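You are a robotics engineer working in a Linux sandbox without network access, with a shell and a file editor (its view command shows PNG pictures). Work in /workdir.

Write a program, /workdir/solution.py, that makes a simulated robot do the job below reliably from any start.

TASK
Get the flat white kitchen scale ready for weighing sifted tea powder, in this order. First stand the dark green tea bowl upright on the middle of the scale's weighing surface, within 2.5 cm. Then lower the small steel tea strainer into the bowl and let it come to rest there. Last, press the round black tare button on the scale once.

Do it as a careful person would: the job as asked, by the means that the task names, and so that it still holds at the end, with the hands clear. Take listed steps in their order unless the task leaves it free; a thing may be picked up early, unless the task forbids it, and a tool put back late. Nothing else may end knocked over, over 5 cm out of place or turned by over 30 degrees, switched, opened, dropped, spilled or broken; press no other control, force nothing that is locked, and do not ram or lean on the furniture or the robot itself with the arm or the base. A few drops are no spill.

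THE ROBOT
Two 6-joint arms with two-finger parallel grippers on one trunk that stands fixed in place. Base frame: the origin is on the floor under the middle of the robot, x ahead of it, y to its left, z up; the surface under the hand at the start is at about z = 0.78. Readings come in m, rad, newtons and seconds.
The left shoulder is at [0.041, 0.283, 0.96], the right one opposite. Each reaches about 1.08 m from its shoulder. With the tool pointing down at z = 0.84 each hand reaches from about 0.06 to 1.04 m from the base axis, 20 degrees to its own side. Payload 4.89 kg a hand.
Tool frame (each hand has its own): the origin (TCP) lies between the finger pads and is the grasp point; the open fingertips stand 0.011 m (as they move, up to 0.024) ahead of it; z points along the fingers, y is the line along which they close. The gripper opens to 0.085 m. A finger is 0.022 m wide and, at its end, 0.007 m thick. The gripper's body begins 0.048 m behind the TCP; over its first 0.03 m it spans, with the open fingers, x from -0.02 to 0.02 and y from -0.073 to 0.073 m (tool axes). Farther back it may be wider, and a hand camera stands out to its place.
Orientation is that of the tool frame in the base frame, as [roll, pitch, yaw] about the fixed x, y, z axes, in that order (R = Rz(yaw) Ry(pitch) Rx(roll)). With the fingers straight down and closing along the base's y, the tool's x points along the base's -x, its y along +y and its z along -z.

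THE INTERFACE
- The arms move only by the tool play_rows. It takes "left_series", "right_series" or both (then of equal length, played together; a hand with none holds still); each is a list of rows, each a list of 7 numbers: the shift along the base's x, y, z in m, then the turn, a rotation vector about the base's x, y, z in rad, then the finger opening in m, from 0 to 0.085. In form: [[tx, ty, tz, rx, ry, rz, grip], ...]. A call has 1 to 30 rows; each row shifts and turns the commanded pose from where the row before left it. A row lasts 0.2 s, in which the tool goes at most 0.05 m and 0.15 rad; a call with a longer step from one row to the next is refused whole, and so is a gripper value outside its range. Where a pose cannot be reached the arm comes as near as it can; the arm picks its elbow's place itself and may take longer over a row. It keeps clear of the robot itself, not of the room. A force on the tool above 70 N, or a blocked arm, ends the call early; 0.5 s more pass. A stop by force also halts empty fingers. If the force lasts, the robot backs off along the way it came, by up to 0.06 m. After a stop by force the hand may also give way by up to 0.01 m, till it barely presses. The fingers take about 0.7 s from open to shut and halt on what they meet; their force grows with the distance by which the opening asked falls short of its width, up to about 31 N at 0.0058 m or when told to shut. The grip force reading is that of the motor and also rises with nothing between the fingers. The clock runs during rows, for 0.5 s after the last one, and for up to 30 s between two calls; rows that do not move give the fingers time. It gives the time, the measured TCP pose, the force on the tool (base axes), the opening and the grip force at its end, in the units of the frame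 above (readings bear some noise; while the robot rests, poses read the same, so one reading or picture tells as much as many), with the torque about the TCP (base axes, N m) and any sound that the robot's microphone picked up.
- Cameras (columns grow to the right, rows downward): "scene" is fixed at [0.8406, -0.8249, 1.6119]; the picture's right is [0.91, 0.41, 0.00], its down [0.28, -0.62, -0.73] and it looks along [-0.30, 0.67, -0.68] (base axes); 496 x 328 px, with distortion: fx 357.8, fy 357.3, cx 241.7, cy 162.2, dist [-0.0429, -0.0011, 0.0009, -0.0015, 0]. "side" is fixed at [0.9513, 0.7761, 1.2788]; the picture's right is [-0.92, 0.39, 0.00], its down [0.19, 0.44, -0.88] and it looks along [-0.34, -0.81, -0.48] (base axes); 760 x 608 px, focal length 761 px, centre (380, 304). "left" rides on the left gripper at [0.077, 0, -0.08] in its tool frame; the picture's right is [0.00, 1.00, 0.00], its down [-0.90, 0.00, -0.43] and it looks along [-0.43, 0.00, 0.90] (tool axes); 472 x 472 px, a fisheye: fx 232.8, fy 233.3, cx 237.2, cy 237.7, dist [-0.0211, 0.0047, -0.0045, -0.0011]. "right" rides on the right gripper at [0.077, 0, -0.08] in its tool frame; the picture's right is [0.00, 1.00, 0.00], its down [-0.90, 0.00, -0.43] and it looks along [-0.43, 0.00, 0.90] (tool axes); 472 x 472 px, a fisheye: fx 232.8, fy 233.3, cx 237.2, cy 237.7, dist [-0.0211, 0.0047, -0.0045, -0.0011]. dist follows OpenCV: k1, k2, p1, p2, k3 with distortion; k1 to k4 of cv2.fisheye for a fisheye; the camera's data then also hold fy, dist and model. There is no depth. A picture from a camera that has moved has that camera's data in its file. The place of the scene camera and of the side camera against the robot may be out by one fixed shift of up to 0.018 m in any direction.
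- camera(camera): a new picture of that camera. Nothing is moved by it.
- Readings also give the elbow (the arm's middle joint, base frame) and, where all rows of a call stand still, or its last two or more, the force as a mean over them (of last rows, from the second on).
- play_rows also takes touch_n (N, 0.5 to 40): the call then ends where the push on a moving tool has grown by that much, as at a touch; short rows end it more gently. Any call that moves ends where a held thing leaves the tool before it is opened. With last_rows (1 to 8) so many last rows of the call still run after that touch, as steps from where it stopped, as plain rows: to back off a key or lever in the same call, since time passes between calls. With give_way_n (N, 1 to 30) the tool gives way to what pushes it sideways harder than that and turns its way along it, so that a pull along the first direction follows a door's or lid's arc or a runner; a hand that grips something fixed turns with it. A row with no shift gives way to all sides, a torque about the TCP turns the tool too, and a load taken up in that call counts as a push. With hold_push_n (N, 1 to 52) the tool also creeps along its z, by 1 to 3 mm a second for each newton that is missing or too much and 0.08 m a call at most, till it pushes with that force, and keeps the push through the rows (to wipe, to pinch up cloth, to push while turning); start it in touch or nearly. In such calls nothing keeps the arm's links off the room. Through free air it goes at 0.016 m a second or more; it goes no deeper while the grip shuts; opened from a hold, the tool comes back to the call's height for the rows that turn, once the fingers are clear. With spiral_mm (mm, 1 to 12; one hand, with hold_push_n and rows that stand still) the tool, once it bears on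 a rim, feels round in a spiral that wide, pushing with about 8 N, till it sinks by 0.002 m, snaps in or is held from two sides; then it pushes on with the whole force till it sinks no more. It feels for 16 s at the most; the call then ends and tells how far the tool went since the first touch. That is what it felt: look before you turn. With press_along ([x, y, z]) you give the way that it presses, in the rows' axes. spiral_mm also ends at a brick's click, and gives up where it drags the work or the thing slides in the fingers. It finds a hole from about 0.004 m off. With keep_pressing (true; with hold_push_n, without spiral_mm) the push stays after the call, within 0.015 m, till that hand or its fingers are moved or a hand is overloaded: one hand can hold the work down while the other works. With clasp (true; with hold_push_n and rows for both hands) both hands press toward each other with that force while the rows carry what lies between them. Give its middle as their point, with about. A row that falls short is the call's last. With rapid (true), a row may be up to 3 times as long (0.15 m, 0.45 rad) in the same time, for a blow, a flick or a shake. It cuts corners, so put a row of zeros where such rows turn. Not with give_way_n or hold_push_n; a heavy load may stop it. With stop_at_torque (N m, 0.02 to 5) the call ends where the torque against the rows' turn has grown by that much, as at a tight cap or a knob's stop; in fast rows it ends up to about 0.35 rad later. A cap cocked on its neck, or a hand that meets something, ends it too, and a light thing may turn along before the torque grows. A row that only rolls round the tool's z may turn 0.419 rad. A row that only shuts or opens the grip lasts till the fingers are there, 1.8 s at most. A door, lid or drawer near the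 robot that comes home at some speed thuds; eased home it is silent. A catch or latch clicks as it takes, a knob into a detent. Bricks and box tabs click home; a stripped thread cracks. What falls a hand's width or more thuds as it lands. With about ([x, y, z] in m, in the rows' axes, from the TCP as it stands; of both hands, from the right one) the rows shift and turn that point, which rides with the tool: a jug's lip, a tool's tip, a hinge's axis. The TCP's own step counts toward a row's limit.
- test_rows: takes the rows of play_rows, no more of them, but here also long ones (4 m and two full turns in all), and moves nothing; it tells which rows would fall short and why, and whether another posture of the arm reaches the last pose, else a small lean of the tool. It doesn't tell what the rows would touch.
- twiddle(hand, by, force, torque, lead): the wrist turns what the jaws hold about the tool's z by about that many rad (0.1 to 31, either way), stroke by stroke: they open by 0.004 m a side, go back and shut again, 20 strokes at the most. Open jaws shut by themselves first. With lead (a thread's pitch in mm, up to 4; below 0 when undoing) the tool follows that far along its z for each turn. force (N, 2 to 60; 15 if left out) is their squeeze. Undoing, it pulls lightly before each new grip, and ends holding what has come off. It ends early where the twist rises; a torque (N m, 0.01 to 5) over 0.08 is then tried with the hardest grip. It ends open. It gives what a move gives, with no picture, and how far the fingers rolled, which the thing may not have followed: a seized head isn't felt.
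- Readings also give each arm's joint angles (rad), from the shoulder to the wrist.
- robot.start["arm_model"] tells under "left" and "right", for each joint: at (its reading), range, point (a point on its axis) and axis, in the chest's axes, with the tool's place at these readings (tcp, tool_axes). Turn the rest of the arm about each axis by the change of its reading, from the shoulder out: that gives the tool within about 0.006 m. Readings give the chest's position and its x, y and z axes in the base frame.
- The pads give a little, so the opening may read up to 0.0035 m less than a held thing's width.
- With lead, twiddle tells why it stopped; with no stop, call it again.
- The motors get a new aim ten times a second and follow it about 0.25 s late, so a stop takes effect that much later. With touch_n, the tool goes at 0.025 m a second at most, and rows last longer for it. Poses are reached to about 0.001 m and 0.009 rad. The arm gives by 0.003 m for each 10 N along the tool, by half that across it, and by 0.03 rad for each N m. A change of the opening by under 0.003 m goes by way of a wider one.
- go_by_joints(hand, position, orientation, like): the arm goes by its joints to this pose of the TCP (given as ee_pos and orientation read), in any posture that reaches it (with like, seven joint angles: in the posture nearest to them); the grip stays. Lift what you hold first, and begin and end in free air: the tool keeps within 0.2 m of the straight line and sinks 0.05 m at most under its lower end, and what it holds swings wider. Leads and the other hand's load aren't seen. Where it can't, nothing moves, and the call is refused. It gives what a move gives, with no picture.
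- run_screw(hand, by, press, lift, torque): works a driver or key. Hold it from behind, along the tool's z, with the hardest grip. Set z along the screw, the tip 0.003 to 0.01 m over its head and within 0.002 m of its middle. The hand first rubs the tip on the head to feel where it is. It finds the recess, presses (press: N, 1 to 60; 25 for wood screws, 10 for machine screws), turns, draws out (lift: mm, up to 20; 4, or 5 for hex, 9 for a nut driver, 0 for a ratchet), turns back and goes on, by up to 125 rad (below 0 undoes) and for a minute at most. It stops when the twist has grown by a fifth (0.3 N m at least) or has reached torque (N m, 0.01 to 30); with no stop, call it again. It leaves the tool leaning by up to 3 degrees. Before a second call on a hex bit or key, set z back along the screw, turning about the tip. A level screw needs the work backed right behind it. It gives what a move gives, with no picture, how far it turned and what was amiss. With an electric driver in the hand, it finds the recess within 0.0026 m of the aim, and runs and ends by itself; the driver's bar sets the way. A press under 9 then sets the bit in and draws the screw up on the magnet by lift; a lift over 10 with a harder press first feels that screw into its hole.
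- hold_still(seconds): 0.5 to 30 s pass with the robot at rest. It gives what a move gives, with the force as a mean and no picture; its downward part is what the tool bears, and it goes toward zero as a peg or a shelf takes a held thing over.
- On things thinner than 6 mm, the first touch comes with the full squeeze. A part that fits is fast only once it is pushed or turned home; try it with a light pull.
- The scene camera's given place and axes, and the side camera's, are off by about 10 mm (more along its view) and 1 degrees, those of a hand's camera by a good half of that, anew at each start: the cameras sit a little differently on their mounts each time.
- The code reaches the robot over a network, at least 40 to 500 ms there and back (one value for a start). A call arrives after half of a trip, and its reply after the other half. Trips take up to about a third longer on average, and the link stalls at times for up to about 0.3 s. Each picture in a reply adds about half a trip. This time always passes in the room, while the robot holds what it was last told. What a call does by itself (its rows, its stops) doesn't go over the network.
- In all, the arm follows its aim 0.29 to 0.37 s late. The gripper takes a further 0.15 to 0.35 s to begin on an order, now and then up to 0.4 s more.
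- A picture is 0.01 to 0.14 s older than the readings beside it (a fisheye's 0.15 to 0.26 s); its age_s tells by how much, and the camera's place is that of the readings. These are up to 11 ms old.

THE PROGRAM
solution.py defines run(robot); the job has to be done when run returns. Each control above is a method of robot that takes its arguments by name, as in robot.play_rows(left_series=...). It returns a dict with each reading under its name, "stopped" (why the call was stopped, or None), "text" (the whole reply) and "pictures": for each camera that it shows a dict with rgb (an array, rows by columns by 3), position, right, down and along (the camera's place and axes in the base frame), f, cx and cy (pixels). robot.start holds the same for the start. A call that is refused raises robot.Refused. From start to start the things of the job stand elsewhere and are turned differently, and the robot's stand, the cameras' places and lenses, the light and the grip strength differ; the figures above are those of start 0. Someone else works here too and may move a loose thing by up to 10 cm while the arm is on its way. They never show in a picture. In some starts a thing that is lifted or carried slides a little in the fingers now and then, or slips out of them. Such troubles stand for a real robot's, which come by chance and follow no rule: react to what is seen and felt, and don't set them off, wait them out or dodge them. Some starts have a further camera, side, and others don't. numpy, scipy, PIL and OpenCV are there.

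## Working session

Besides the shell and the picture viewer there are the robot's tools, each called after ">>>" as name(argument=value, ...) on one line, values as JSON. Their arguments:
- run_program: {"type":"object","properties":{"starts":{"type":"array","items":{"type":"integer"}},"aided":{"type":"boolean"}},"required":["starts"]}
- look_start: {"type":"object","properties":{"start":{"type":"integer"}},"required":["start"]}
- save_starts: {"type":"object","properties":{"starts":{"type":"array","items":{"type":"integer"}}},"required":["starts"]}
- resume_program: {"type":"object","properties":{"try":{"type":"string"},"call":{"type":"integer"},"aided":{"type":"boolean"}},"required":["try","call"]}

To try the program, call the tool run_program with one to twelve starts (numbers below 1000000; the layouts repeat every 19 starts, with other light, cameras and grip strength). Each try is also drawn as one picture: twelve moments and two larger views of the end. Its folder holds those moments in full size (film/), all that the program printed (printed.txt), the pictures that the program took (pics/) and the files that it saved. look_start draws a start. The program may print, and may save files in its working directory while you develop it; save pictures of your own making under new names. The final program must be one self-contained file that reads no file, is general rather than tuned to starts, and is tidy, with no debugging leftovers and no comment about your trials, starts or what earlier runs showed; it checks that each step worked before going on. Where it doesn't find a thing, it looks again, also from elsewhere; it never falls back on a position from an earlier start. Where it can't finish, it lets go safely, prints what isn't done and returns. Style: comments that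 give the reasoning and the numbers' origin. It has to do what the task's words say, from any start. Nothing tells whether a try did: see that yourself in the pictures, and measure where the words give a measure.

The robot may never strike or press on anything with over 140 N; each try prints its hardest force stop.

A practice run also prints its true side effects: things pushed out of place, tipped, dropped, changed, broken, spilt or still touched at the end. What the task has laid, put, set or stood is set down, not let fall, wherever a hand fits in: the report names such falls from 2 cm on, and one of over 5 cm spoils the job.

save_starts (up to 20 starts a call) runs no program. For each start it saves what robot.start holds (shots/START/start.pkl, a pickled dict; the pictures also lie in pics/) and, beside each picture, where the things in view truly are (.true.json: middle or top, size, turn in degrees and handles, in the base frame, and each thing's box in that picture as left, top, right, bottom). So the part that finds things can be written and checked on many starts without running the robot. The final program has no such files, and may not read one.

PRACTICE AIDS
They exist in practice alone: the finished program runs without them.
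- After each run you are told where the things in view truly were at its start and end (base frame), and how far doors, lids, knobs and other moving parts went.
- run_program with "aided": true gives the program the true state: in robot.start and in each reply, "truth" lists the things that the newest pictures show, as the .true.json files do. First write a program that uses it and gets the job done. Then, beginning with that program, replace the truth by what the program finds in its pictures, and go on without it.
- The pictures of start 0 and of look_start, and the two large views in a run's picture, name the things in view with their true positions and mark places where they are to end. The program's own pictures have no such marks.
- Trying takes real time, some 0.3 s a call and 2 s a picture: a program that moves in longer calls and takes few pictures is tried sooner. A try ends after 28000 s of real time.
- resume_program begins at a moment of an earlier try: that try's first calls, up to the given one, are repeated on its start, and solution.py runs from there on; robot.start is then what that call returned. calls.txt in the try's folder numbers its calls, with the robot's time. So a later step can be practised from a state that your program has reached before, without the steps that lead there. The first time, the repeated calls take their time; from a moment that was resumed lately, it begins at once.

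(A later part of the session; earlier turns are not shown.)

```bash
                bowl_gaps = np.linalg.norm(way[:, :2] - stack[:2], axis=1) - BOWL_RADIUS - STACK_RADIUS
                if hand_gap < 0.015:
                    continue
                cost += 100 * max(0, 0.04 - hand_gap) + 30 * np.maximum(0, 0.04 - bowl_gaps).sum()
            options.append((cost, yaw, side, tools))
        plans += sorted(options)[:1]
    return [plan[1:] for plan in sorted(plans)]


def handle_grip(strainer, yaw, slope, roll):
    """The tool's pose with the fingertips 12 mm past the handle, or 2.5 mm over the table."""
    tool = Pose(0, 0, 0, yaw, slope, roll)
    fingers = tool.tool_rotation.apply(UP)
    handle = strainer.place([-HANDLE_GRIP, 0, 0])
    # A leaning hand's lowest corner: the pads are 22 mm wide, and 32 mm across when they hold.
    corner = 0.011 * abs(np.sin(slope)) + 0.016 * abs(np.sin(roll))
    past = min(0.012, (handle[2] - TABLE_Z - 0.0025 - corner) / -fingers[2])
    return tool.shifted(handle + (past - TIPS_SHUT) * fingers)


def handle_grips(strainer, arm):
    """Grips on the handle, best first, all with the camera over the basket to watch it.

    Close to its shoulder the arm gets down to the table only if the wrist leans outward. Where
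    the wrist's range ends, the hand comes in a little askew and the pads turn the light handle.
    """
    outward = np.arctan2(*(strainer.place([-HANDLE_GRIP, 0, 0]) - arm.axis)[1::-1])
    choices = product(np.radians([0, 6, 11, 16, 21]), np.radians([0, 7, -7, 14, -14]), (0, 1, -1))
    for lean, askew, turns in sorted(choices, key=lambda choice: choice[0] + 2 * abs(choice[1])):
        yaw = nearest_turn(strainer.yaw, np.pi + outward) + askew + 2 * np.pi * turns
        if abs(yaw - np.pi - outward) < np.pi + 0.8:  # the wrist sits up to 0.8 rad off the arm's line
            yield handle_grip(strainer, yaw, -lean * np.cos(outward - yaw), -lean * np.sin(outward - yaw))


def drawn_back(tool, distance):
    return tool.shifted(-distance * tool.tool_rotation.apply(UP))


# ---------------------------------------------------------------------------------------------
# The job
# ---------------------------------------------------------------------------------------------

class Job:
    def __init__(self, robot):
        self.left, self.right = Arm(robot, "left"), Arm(robot, "right")
        self.scale = self.bowl = self.strainer = self.stack = None  # as last seen or held
        self.bowl_watch = None

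    def search(self, name, arm, find, last_place):
        """Look down on a thing: first where it was, then all over the arm's side of the table."""
        side = np.sign(arm.axis[1])
        posts = [(x, side * y) for x, y in product((0.42, 0.72), (0.08, 0.33, 0.58))]
        for post in [last_place, *sorted(posts, key=lambda post: apart(post, last_place))]:
            view = arm.look_down_on(post)
            fit = find(view)
            if fit.score > LIKELY and apart(fit.pose, post) > 0.12:  # seen too much from the side
                view = arm.look_down_on(fit.pose)
                fit = find(view)
            if fit.score > LIKELY:
                return fit.pose, view
        raise Unfinished(f"the {name} was not found")

    def repeat(self, name, arm, is_done, attempt):
        """Look, and try again, until a step's result is seen to hold."""
        for _ in range(ATTEMPTS):
            try:
                if is_done():
                    return
                attempt()
            except Setback as why:
                print(f"Trying the {name} again: {why}.")
                self.make_safe(arm)
        if not is_done():
            raise Unfinished(f"the {name} is not in place after {ATTEMPTS} attempts")

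    @staticmethod
    def make_safe(arm):
        for _ in range(2):  # the thing may yet slip out while it is being set down
            try:
                return arm.back_off()
            except Setback as why:
                print(f"While the {arm.side} hand backed off, {why}.")

    def update_scale(self, view):
        """Follow the scale, which is loose too. Tells whether it shows."""
        fit = fit_scale(view, self.scale)
        if fit.score < SURE + 0.15:  # moved along its length, it would still match on both flanks
            fit = max(fit, find_scale(view))
        if fit.score > SURE:
            self.scale = fit.pose
        return fit.score > SURE

    def bowl_offset(self):
        return apart(self.bowl, self.scale.place(PAN))

    def survey(self):
        """Find the scale, take first guesses at the rest, and make room for the left hand."""
        score, self.scale = find_scale(self.right.first_view)
        if score < SURE:
            self.scale, _ = self.search("scale", self.right, find_scale, self.right.home)
        score, bowl = find_bowl(self.left.first_view, self.scale)
        self.bowl = bowl if score > LIKELY else Pose(self.scale.x + 0.1, self.left.axis[1] - 0.1, TABLE_Z)
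        self.strainer = Pose(0.4, min(self.scale.y - 0.3, -0.33), TABLE_Z)  # amid the right arm's side
        score, strainer = find_strainer(self.right.look_down_on(self.strainer))
        if score > LIKELY:
            self.strainer = strainer

    # Step 1: the bowl

    def stand_bowl(self):
        self.repeat("bowl", self.left, self.bowl_is_on_pan, self.move_bowl)
        # The left hand waits to the side, from where its camera can tell if the bowl is disturbed.
        self.bowl_watch = find_bowl(self.left.look_down_on(self.bowl.position + [0, 0.33, 0]), self.scale)

    def bowl_is_on_pan(self):
        self.bowl, self.bowl_view = self.search("bowl", self.left, lambda view: find_bowl(view, self.scale), self.bowl)
        if floor_under(self.bowl, self.scale) == TABLE_Z:
            return False
        return self.update_scale(self.bowl_view) and self.bowl_offset() < PAN_AIM

    def move_bowl(self):
        arm = self.left
        stack = find_stack([self.left.first_view, self.right.first_view, self.bowl_view],
                           (self.bowl.position + self.scale.position) / 2)
        self.stack = self.stack if stack is None else stack
        for yaw, side, way in bowl_plans(self.bowl_view, self.bowl, self.scale, self.stack):
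            hover = rim_grip(self.bowl.position, yaw, side).shifted(0.08 * UP)
            if arm.can_reach(*arm.way_up(hover)[::-1], hover.shifted(-0.08 * UP), *way):
                break
        else:
            raise Unfinished("no free side of the bowl is in reach")
        arm.travel(hover)
        self.grip_bowl(yaw, side)
        try:
            arm.move(arm.pose._replace(z=way[0].z), step=Arm.CARRYING / 2)
            self.see_held_bowl(arm.look(), side)
            sag = max(0, way[0].z - self.bowl.z - 0.005)  # if it has slid down, the hand goes higher
            arm.move(*(tool.shifted(sag * UP) for tool in way), step=Arm.CARRYING)
            self.set_bowl_down(side)
        finally:  # whether set down or lost, it is to be looked for under the hand
            self.bowl = self.bowl_under_hand(side)

    def grip_bowl(self, yaw, side):
        arm = self.left
        view = arm.look()
        standing = find_bowl(view, self.scale)
        tilted = fit_bowl(view, standing.pose, loose=True)  # it may have come down on something's edge
        score, bowl = tilted if tilted.score > standing.score + 0.2 else standing
        moved = apart(bowl, self.bowl) > MOVED
        if score > SURE:
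            self.bowl = bowl
        if moved or score <= SURE:
            raise Setback("it is no longer where it was")
        to_wall = WALL_RADIUS * heading(yaw + side * np.pi / 2)
        grip = rim_grip(bowl.place(to_wall) - to_wall, yaw, side)
        arm.grip = 0.05  # 22 mm of play on each side, and the inner finger clears the curved bottom
        arm.move(grip.shifted((RIM_BITE + 0.015) * UP))
        if arm.move(grip, step=2 * Arm.FEELING, touch_n=5):
            raise Setback("a finger met something on the way down")
        arm.set_grip(SHUT)
        if not arm.holding:
            raise Setback("the fingers missed the rim")

    def bowl_under_hand(self, side):
        tool = self.left.pose
        return Pose(*(tool.position - rim_grip(np.zeros(3), tool.yaw, side).position))

    def see_held_bowl(self, view, side):
        self.bowl = self.bowl_under_hand(side)
        score, bowl = fit_bowl(view, self.bowl, loose=True)
        if score > SURE:
            self.bowl = bowl

    def set_bowl_down(self, side):
        """Bowl and scale show in one picture here, so the camera's error largely cancels."""
        arm = self.left
        view = arm.look()
        if not self.update_scale(view):
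            raise Setback("the scale does not show under it")
        self.see_held_bowl(view, side)
        middle = self.bowl.place(-BOWL_HEIGHT / 2 * UP)  # a tilted bowl rocks upright about here
        arm.move(arm.pose.shifted(at_height(self.scale.place(PAN) - middle, 0)), step=Arm.CARRYING)
        arm.lower_until_borne(arm.pose.z - (SCALE_Z + BOWL_HEIGHT) + 0.015)
        arm.release()

    def bowl_was_disturbed(self):
        if self.bowl_watch.score < LIKELY:
            return False
        return apart(find_bowl(self.left.look(), self.scale).pose, self.bowl_watch.pose) > PAN_LIMIT - PAN_AIM

    # Step 2: the strainer

    def seat_strainer(self):
        self.repeat("strainer", self.right, self.strainer_is_seated, self.move_strainer)

    def strainer_is_seated(self):
        self.strainer, view = self.search("strainer", self.right, find_strainer, self.strainer)
        if apart(self.strainer, self.bowl) > BOWL_RADIUS:
            return False
        self.update_scale(view)
        score, bowl = find_bowl(view, self.scale)
        if score > LIKELY:
            self.bowl = bowl
        return apart(self.strainer, self.bowl) < WALL_RADIUS - RING_RADIUS  # the whole ring is inside

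    def move_strainer(self):
        arm = self.right
        self.grip_strainer()
        self.held_at = arm.pose
        try:
            # Out of the bowl it has to rise past the rim; off the table 35 mm clears flat litter.
            in_bowl = apart(self.strainer, self.bowl) < BOWL_RADIUS + HANDLE_END
            arm.move(arm.pose.shifted((0.1 if in_bowl else 0.035) * UP), step=Arm.CARRYING / 2)
            self.see_held_strainer()
            self.carry_strainer()
            arm.lower_until_borne(self.strainer.z - (SCALE_Z + SEATED_HEIGHT) + 0.012)
        finally:
            self.follow_hand()
        arm.release()

    def grip_strainer(self):
        arm = self.right
        for grip in handle_grips(self.strainer, arm):
            hover = drawn_back(grip, 0.08)
            if arm.can_reach(*arm.way_up(hover)[::-1], hover, drawn_back(grip, -0.01)):  # with 10 mm to spare
                break
        else:
            raise Unfinished("the strainer's handle is out of reach")
        arm.travel(hover)
        view = arm.look()
        score, strainer = fit_strainer(view, [find_strainer(view).pose, self.strainer])
        turned = nearest_turn(strainer.yaw - self.strainer.yaw, 0)
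        moved = apart(strainer, self.strainer) > MOVED or abs(turned) > MOVED / HANDLE_END
        if score > LIKELY:
            self.strainer = strainer
        if moved or score <= LIKELY:
            raise Setback("it is no longer where it was")
        grip = handle_grip(strainer, grip.yaw + turned, grip.slope, grip.roll)
        arm.grip = 0.04  # 11 mm of play on each side of the handle
        arm.move(drawn_back(grip, 0.025))
        if arm.move(grip, step=Arm.FEELING, touch_n=3):
            if arm.pose.z > grip.z + 0.007:
                raise Setback("a finger met something on the way down")
            arm.move(arm.pose.shifted(0.002 * UP))  # off the table, as the tips advance when they shut
        arm.set_grip(SHUT)
        if not arm.holding:
            raise Setback("the fingers missed the handle")

    def follow_hand(self):
        self.strainer, self.held_at = self.strainer.carried(self.held_at, self.right.pose), self.right.pose

    def see_held_strainer(self):
        """Measure how the strainer sits in the fingers, between which it can slide and swivel."""
        self.follow_hand()
        tool = self.right.pose
        pads = Pose(*self.strainer.place([-HANDLE_GRIP, 0, 0]), *self.strainer[3:])
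        across = tool.rotation.apply([0, 1, 0])
        centred = pads.shifted(across * np.dot(tool.position - pads.position, across))
        askew = np.arcsin(np.dot(self.strainer.rotation.apply([1, 0, 0]), across))
        guesses = [self.strainer.carried(pads, centred.shifted(pads.rotation.apply([slide, 0, sink]))._replace(
                       yaw=pads.yaw - askew, slope=pads.slope + swivel))
                   for slide, sink, swivel in product(np.linspace(-0.021, 0.021, 15), (-0.004, 0, 0.004),
                                                      np.radians(np.arange(-30, 16, 3)))]
        score, strainer = fit_strainer(self.right.look(), [self.strainer, *guesses])
        if score > LIKELY:
            self.strainer = strainer

    def tool_for_seat(self, yaw, back, z):
        """The tool's pose that holds the strainer as it will lie, at height z, back from the bowl."""
        tool = self.right.pose
        # Leaning by more than 34 degrees, the hand would dip its camera down to the bowl's rim.
        slope = max(SEATED_SLOPE, self.strainer.slope - tool.slope - np.radians(34))
        # 5 mm past the middle the basket lies deepest, and its lug is still clear of the wall.
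        seat = Pose(*at_height(self.bowl.position + (0.005 - back) * heading(yaw), z), yaw, slope, 0)
        return tool.carried(self.strainer._replace(yaw=nearest_turn(self.strainer.yaw, tool.yaw)), seat)

    def carry_strainer(self):
        """Bring it in over the scale's right flank, so that it never passes over the button and
        its handle ends up out of the way of the press."""
        arm = self.right
        yaw = nearest_turn(2 * self.scale.yaw, 0) / 2 + np.pi / 2
        over_rim = self.bowl.z + BASKET_DEPTH + 0.02
        outside = BOWL_RADIUS + HANDLE_GRIP + 0.03  # where it can swing round clear of the bowl
        if apart(self.strainer, self.bowl) > outside:
            staged = self.tool_for_seat(yaw, outside, over_rim)
            arm.move(staged._replace(z=arm.pose.z, slope=arm.pose.slope, roll=arm.pose.roll), step=Arm.CARRYING)
            if self.bowl_was_disturbed():
                print("The bowl has been moved; it is put back first.")
                arm.move(arm.pose.shifted(-0.12 * heading(yaw)), step=Arm.CARRYING)
                self.stand_bowl()
            self.see_held_strainer()
            arm.move(self.tool_for_seat(yaw, outside - 0.05, over_rim), step=Arm.CARRYING)
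            self.see_held_strainer()
        for _ in range(3):  # until it is seen to hang over its seat
            arm.move(self.tool_for_seat(yaw, 0, over_rim), step=Arm.CARRYING)
            self.see_held_strainer()
            if apart(self.tool_for_seat(yaw, 0, over_rim), arm.pose) < 0.003:
                break

    # Step 3: the button

    def press_tare(self):
        if self.bowl_offset() > PAN_LIMIT:
            raise Unfinished("the bowl has left the middle of the scale")
        # A further, firmer press follows only if there was no click and the weight still shows.
        for force in (6, 10, 15):
            self.look_at_button()
            clicked = self.push_button(force)
            zero = display_shows_zero(self.look_at_button(), self.scale)
            if clicked and not zero:
                print("The tare button clicked, but the display is not seen to show zero.")
            if clicked or zero:
                return
        raise Unfinished("the tare button does not respond")

    def look_at_button(self):
        """From 0.1 m over the button, with the camera on the side away from the bowl."""
        arm = self.right
        arm.grip = OPEN
        for _ in range(ATTEMPTS):
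            button = self.scale.place(BUTTON)
            arm.travel(Pose(*(button + 0.1 * UP), nearest_turn(self.scale.yaw + np.pi, np.pi)))
            view = arm.look()
            score, scale = climb(lambda poses: button_score(view, poses), [self.scale], [0.003, 0.003, 0, 0, 0, 0])
            if score > SURE + 0.2:  # a plain edge would give half
                self.scale = scale
                return view
            self.scale, _ = self.search("scale", arm, find_scale, self.scale)
        raise Unfinished("the tare button was not found")

    def push_button(self, force):
        """One stroke with shut fingers, 1 mm a row, that backs off in the same call."""
        arm = self.right
        arm.set_grip(SHUT)
        start = Pose(*(self.scale.place(BUTTON) + (TIPS_SHUT + 0.012) * UP), arm.pose.yaw)
        arm.move(start, step=Arm.CARRYING)
        depths = [*np.linspace(0, 0.022, 23), 0.012, 0.002]
        reply = arm.play([start.shifted(-depth * UP) for depth in depths], touch_n=force, last_rows=2)
        return "click" in str(reply.get("heard"))


def run(robot):
    job = Job(robot)
    steps = [("stand the bowl on the scale", job.stand_bowl), ("rest the strainer in the bowl", job.seat_strainer),
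             ("press the tare button", job.press_tare)]
    try:
        job.survey()
        while steps:
            steps[0][1]()
            steps.pop(0)
        job.right.rise_to(TRAVEL_Z)
        print(f"Done: the bowl stands {1000 * job.bowl_offset():.0f} mm from the middle of the scale, "
              "the strainer rests in it, and tare is pressed.")
    except (Unfinished, Setback, robot.Refused) as why:
        for arm in (job.left, job.right):
            job.make_safe(arm)
        print(f"Stopped, because {why}. Not done: {', '.join(name for name, _ in steps) or 'nothing'}.")
E
cat > src/debug.py <<'E'


# ======== development hook ========
import pickle as _pk, builtins as _bi, sys as _sys
_LOG=[]; _T={}; _t=[0]
def _tr(*a): _bi.print(*a,file=open('trace.txt','a'))
def print(*a): _bi.print(*a); _tr('PRINT',*a)
def _f(p): return '['+' '.join(f'{v:.3f}' for v in p[:3])+' | '+' '.join(f'{np.degrees(v):.0f}' for v in p[3:])+']'
def _truth(rep):
    t=rep.get('truth') or []
    for x in (t['things'] if isinstance(t,dict) else t): _T[x['name']]=x
def _who():
    f=_sys._getframe(2); n=[]
    while f and len(n)<3:
        if f.f_code.co_name not in('play','move','look','w','<lambda>'): n.append(f.f_code.co_name)
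        f=f.f_back
    return '<'.join(n[:2])
_note,_view=Arm.note,Arm.view_of
def _n(s,rep,y):
    r=_note(s,rep,y); h=s.side; _t[0]=rep['t']
    _tr(f"{rep['t']:6.1f} {h[0]} {_who()} {_f(s.pose)} w={s.opening} F={rep.get(h+'_mean force',rep[h+'_contact_force'])} T={rep[h+'_torque']}",(rep['stopped'] or '')[:75],rep.get('heard',''),*[rep[k] for k in rep if 'out of reach' in k])
    return r
def _v(s,rep):
    v=_view(s,rep); _truth(rep)
    _LOG.append(dict(tag=_who(),cam=s.side,pic=rep['pictures'][s.side],mount=s.mount_error,pose=tuple(s.pose),opening=s.opening,truth=dict(_T),t=_t[0]))
    _tr('   look',len(_LOG)-1,s.side,round(s.mount_score,2),*[(n[4:],_T[n]['centre'],_T[n]['yaw'],_T[n]['tilt']) for n in('tea bowl','tea strainer') if n in _T])
    return v
Arm.note,Arm.view_of=_n,_v
_depth=[0]
def _wrap(name):
    fn=globals()[name]
    def w(*a,**k):
        _depth[0]+=1
        try: r=fn(*a,**k)
        finally: _depth[0]-=1
        if not _depth[0]:
            _tr('     ',name,f'{r.score:.2f} {_f(r.pose)}' if isinstance(r,Fit) else r)
            _LOG[-1].setdefault('fits',[]).append((name,(r.score,tuple(r.pose)) if isinstance(r,Fit) else r))
        return r
    globals()[name]=w
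for _name in 'find_bowl fit_bowl find_strainer fit_strainer find_scale fit_scale find_stack display_shows_zero'.split(): _wrap(_name)
_run=run
def run(robot):
    try: _run(robot)
    finally: _pk.dump(_LOG,open('log.pkl','wb'))
E
cat > dev/mk.sh <<'E'
cd /workdir; cat src/main.py src/debug.py > solution.py; python3 -c "import solution"
E
cat > dev/data.py <<'E'
import sys,glob,pickle,os,re; sys.path[:0]=['dev','src']
from geo import start,truth; from mont import mont
import numpy as np, cv2
import main as M
from main import *
def entries(pattern='runs/00[24]_*',starts=range(38)):
    for i in starts:
        s=start(i)
        for h in('right','left'): yield dict(tag='start',cam=h,pic=s['pictures'][h],read=s,truth=truth(i),start=i)
    for d in sorted(glob.glob(pattern)):
        i=int(d.split('start')[1])
        for k,e in enumerate(pickle.load(open(d+'/log.pkl','rb'))):
            if e['cam'] in('left','right'): yield dict(e,start=i,run=d,k=k)
_c=pickle.load(open('dev/mounts2.pkl','rb')) if os.path.exists('dev/mounts2.pkl') else {}
def toolpose(r,h):
    a,b,c=r[h+'_orientation']; return Pose(*r[h+'_ee_pos'],c,-b,a-np.pi)
def mount(e):
    if 'mount' in e: return e['mount']
    k=(e['start'],e['cam'])
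    if k not in _c:
        s=start(k[0]); _c[k]=find_mount_error(s['pictures'][k[1]],toolpose(s,k[1]))[1]; pickle.dump(_c,open('dev/mounts2.pkl','wb'))
    return _c[k]
def pose_of(e): return Pose(*e['pose']) if 'pose' in e else toolpose(e['read'],e['cam'])
def view_of(e):
    v=View(e['pic'],mount(e)); v.hide_gripper(pose_of(e),e['opening'] if 'opening' in e else e['read'][e['cam']+'_width']); return v
def f(p): return '['+' '.join(f'{v:.3f}' for v in p[:3])+' | '+' '.join(f'{np.degrees(v):.0f}' for v in p[3:])+']'
E
cat > dev/t_find.py <<'E'
from data import *
import time,collections
R=collections.defaultdict(list); tm=collections.defaultdict(list)
for e in entries():
  T=e['truth']; tag=e['tag']; scale=Pose(*(np.array(T['kitchen scale pan']['top'])-PAN))
  if e['start'] in(0,1,4) and tag not in('start','over_st','st1','st2','over_bowl','near_bowl'): continue
  for what in sys.argv[1:]:
    key=(what,e['cam'],tag); t0=time.time(); yaw=0
    if what=='st' and e['cam']=='right' and tag in('over_st','st1','st2','end','lift_st','carry_st','over_st2'):
        v=view_of(e); t=T['tea strainer']; yaw=np.radians(t['yaw']); sl=np.radians(14-t['tilt']); c=Pose(*t['handles'][0],yaw,sl).place([.087,0,0])
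        F=find_strainer(v) if tag in('over_st','st1','st2','end') else fit_strainer(v,[Pose(*c+[.002,-.002,.003],yaw,sl+.05)])
        if tag=='st2': F=fit_strainer(v,[F.pose])
    elif what=='bo' and tag in('start','over_bowl','near_bowl','left_pan','left_pan2','end','lift_bowl','over_pan') and key[1:]!=('right','start'):
        v=view_of(e); c=np.array(T['tea bowl']['centre'])+.027*UP; sl=0
        F=fit_bowl(v,Pose(*c+[.004,-.004,.004]),True) if tag in('lift_bowl','over_pan') else find_bowl(v,scale)
    elif what=='sc' and tag in('start','over_pan','left_pan2','end','btn1') and key[1:]!=('left','start'):
        v=view_of(e); c=scale.position; sl=0; F=find_scale(v)
    elif what=='no' and tag in('over_st','st1','over_bowl','left_pan2'):
        v=view_of(e); F=find_bowl(v,scale) if e['cam']=='right' else find_strainer(v); c=F.pose.position; yaw=F.pose.yaw; sl=0
    elif what=='di' and tag in('btn1','btn2','btn4'):
        v=view_of(e); F=climb(lambda p:button_score(v,p),[scale],[.003,.003,0,0,0,0]); c=scale.position; sl=0
        if display_shows_zero(v,F.pose)!=(tag=='btn4'): print('DISPLAY',e['start'],tag)
    else: continue
    b=F.pose; tm[what].append(time.time()-t0)
    d=(b.position-c)*1000; dy=np.degrees(nearest_turn(b.yaw-yaw,0))
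    if np.hypot(*d[:2])>20 or abs(dy)>5: print('BAD',e['start'],key,d.round(1),round(dy,1),round(F.score,2))
    else: R[key].append([*d,dy,np.degrees(b.slope-sl),np.degrees(b.roll),F.score])
for k,r in sorted(R.items()):
    r=np.array(r); print(*k,len(r),'mean',r[:,:6].mean(0).round(0),'max',abs(r[:,:6]).max(0).round(0),'score',r[:,6].min().round(2),r[:,6].max().round(2))
print({k:round(np.max(v),2) for k,v in tm.items()})
E
python3 dev/t_find.py st bo sc no di
```

```text
BAD 1 ('bo', 'left', 'start') [-748.5   86.5    0. ] 0.0 0.38
BAD 2 ('bo', 'left', 'start') [-412.6 -364.     0. ] 0.0 0.32
BAD 10 ('bo', 'left', 'start') [-289.9   87.4    0. ] 0.0 0.34
BAD 17 ('bo', 'left', 'start') [-408.7 -333.5    0. ] 0.0 0.3
BAD 21 ('bo', 'left', 'start') [-23.5   0.7   0. ] 0.0 0.43
BAD 34 ('bo', 'left', 'start') [-365.2 -294.7    0. ] 0.0 0.27
BAD 2 ('st', 'right', 'over_st') [  1.8 -28.1  28. ] -3.1 0.73
BAD 6 ('st', 'right', 'end') [ 3.3  1.8 -0. ] -5.1 0.32
bo left left_pan 6 mean [2. 1. 0. 0. 0. 0.] max [3. 3. 0. 0. 0. 0.] score 0.89 0.94
bo left left_pan2 6 mean [1. 1. 0. 0. 0. 0.] max [4. 3. 0. 0. 0. 0.] score 0.9 0.93
bo left lift_bowl 6 mean [ 1. -0. -9.  0. -3. -6.] max [ 5.  4. 17.  0.  9. 15.] score 0.8 0.84
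bo left near_bowl 9 mean [-0.  1.  0.  0.  0.  0.] max [10. 10.  0.  0.  0.  0.] score 0.79 0.89
bo left over_bowl 9 mean [2. 0. 0. 0. 0. 0.] max [5. 3. 0. 0. 0. 0.] score 0.83 0.88
bo left over_pan 6 mean [  1.  -5. -10.   0.   1.  -3.] max [ 5.  9. 14.  0.  7. 12.] score 0.78 0.92
bo left start 32 mean [-2. -1.  0.  0.  0.  0.] max [15.  6.  0.  0.  0.  0.] score 0.42 0.73
bo right end 6 mean [-2. -1.  0.  0.  0.  0.] max [6. 4. 0. 0. 0. 0.] score 0.73 0.79
di right btn1 6 mean [-0. -1.  0.  0.  0.  0.] max [1. 1. 0. 0. 0. 0.] score 0.85 0.93
di right btn2 6 mean [-1. -0.  0.  0.  0.  0.] max [1. 1. 0. 0. 0. 0.] score 0.87 0.9
di right btn4 6 mean [-1. -0.  0.  0.  0.  0.] max [1. 1. 0. 0. 0. 0.] score 0.87 0.91
no left left_pan2 6 mean [ 0.  0.  0.  0. -4.  0.] max [ 0.  0.  0.  0. 21.  0.] score 0.29 0.35
no left over_bowl 9 mean [  0.   0.   0.   0. -15.   0.] max [ 0.  0.  0.  0. 15.  0.] score 0.3 0.37
no right over_st 9 mean [0. 0. 0. 0. 0. 0.] max [0. 0. 0. 0. 0. 0.] score 0.22 0.55
no right st1 9 mean [0. 0. 0. 0. 0. 0.] max [0. 0. 0. 0. 0. 0.] score 0.15 0.39
sc left left_pan2 6 mean [ 2.  0.  0. -0.  0.  0.] max [5. 2. 0. 0. 0. 0.] score 0.8 0.87
sc left over_pan 6 mean [ 4. -0.  0. -1.  0.  0.] max [5. 2. 0. 2. 0. 0.] score 0.73 0.8
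sc right btn1 6 mean [-1. -1.  0.  0.  0.  0.] max [2. 2. 0. 1. 0. 0.] score 0.76 0.82
sc right end 6 mean [-1. -0.  0.  0.  0.  0.] max [2. 2. 0. 1. 0. 0.] score 0.68 0.82
sc right start 38 mean [-1. -1.  0.  0.  0.  0.] max [5. 5. 0. 1. 0. 0.] score 0.77 0.88
st right carry_st 6 mean [ 1. -0.  1. -0.  3.  1.] max [ 3.  1.  3.  3. 11.  5.] score 0.36 0.52
st right end 5 mean [-1.  2.  0.  0.  1.  0.] max [1. 3. 1. 2. 2. 0.] score 0.35 0.63
st right lift_st 6 mean [ 2.  0.  2. -0. 10. -0.] max [ 7.  3.  4.  1. 16.  2.] score 0.51 0.65
st right over_st 8 mean [-0. -1.  6.  0. -3.  0.] max [ 6.  4. 28.  3. 29.  0.] score 0.46 0.78
st right over_st2 6 mean [ 2. -1.  1. -1.  4.  0.] max [4. 2. 2. 2. 9. 3.] score 0.45 0.57
st right st1 9 mean [ 0. -1. -0. -0.  0.  0.] max [2. 3. 0. 1. 0. 0.] score 0.57 0.97
st right st2 9 mean [-0.  0.  1. -0. -1.  1.] max [2. 3. 3. 2. 2. 2.] score 0.76 1.0
{'sc': np.float64(0.34), 'bo': np.float64(0.37), 'st': np.float64(1.54), 'no': np.float64(1.5), 'di': np.float64(0.01)}
```

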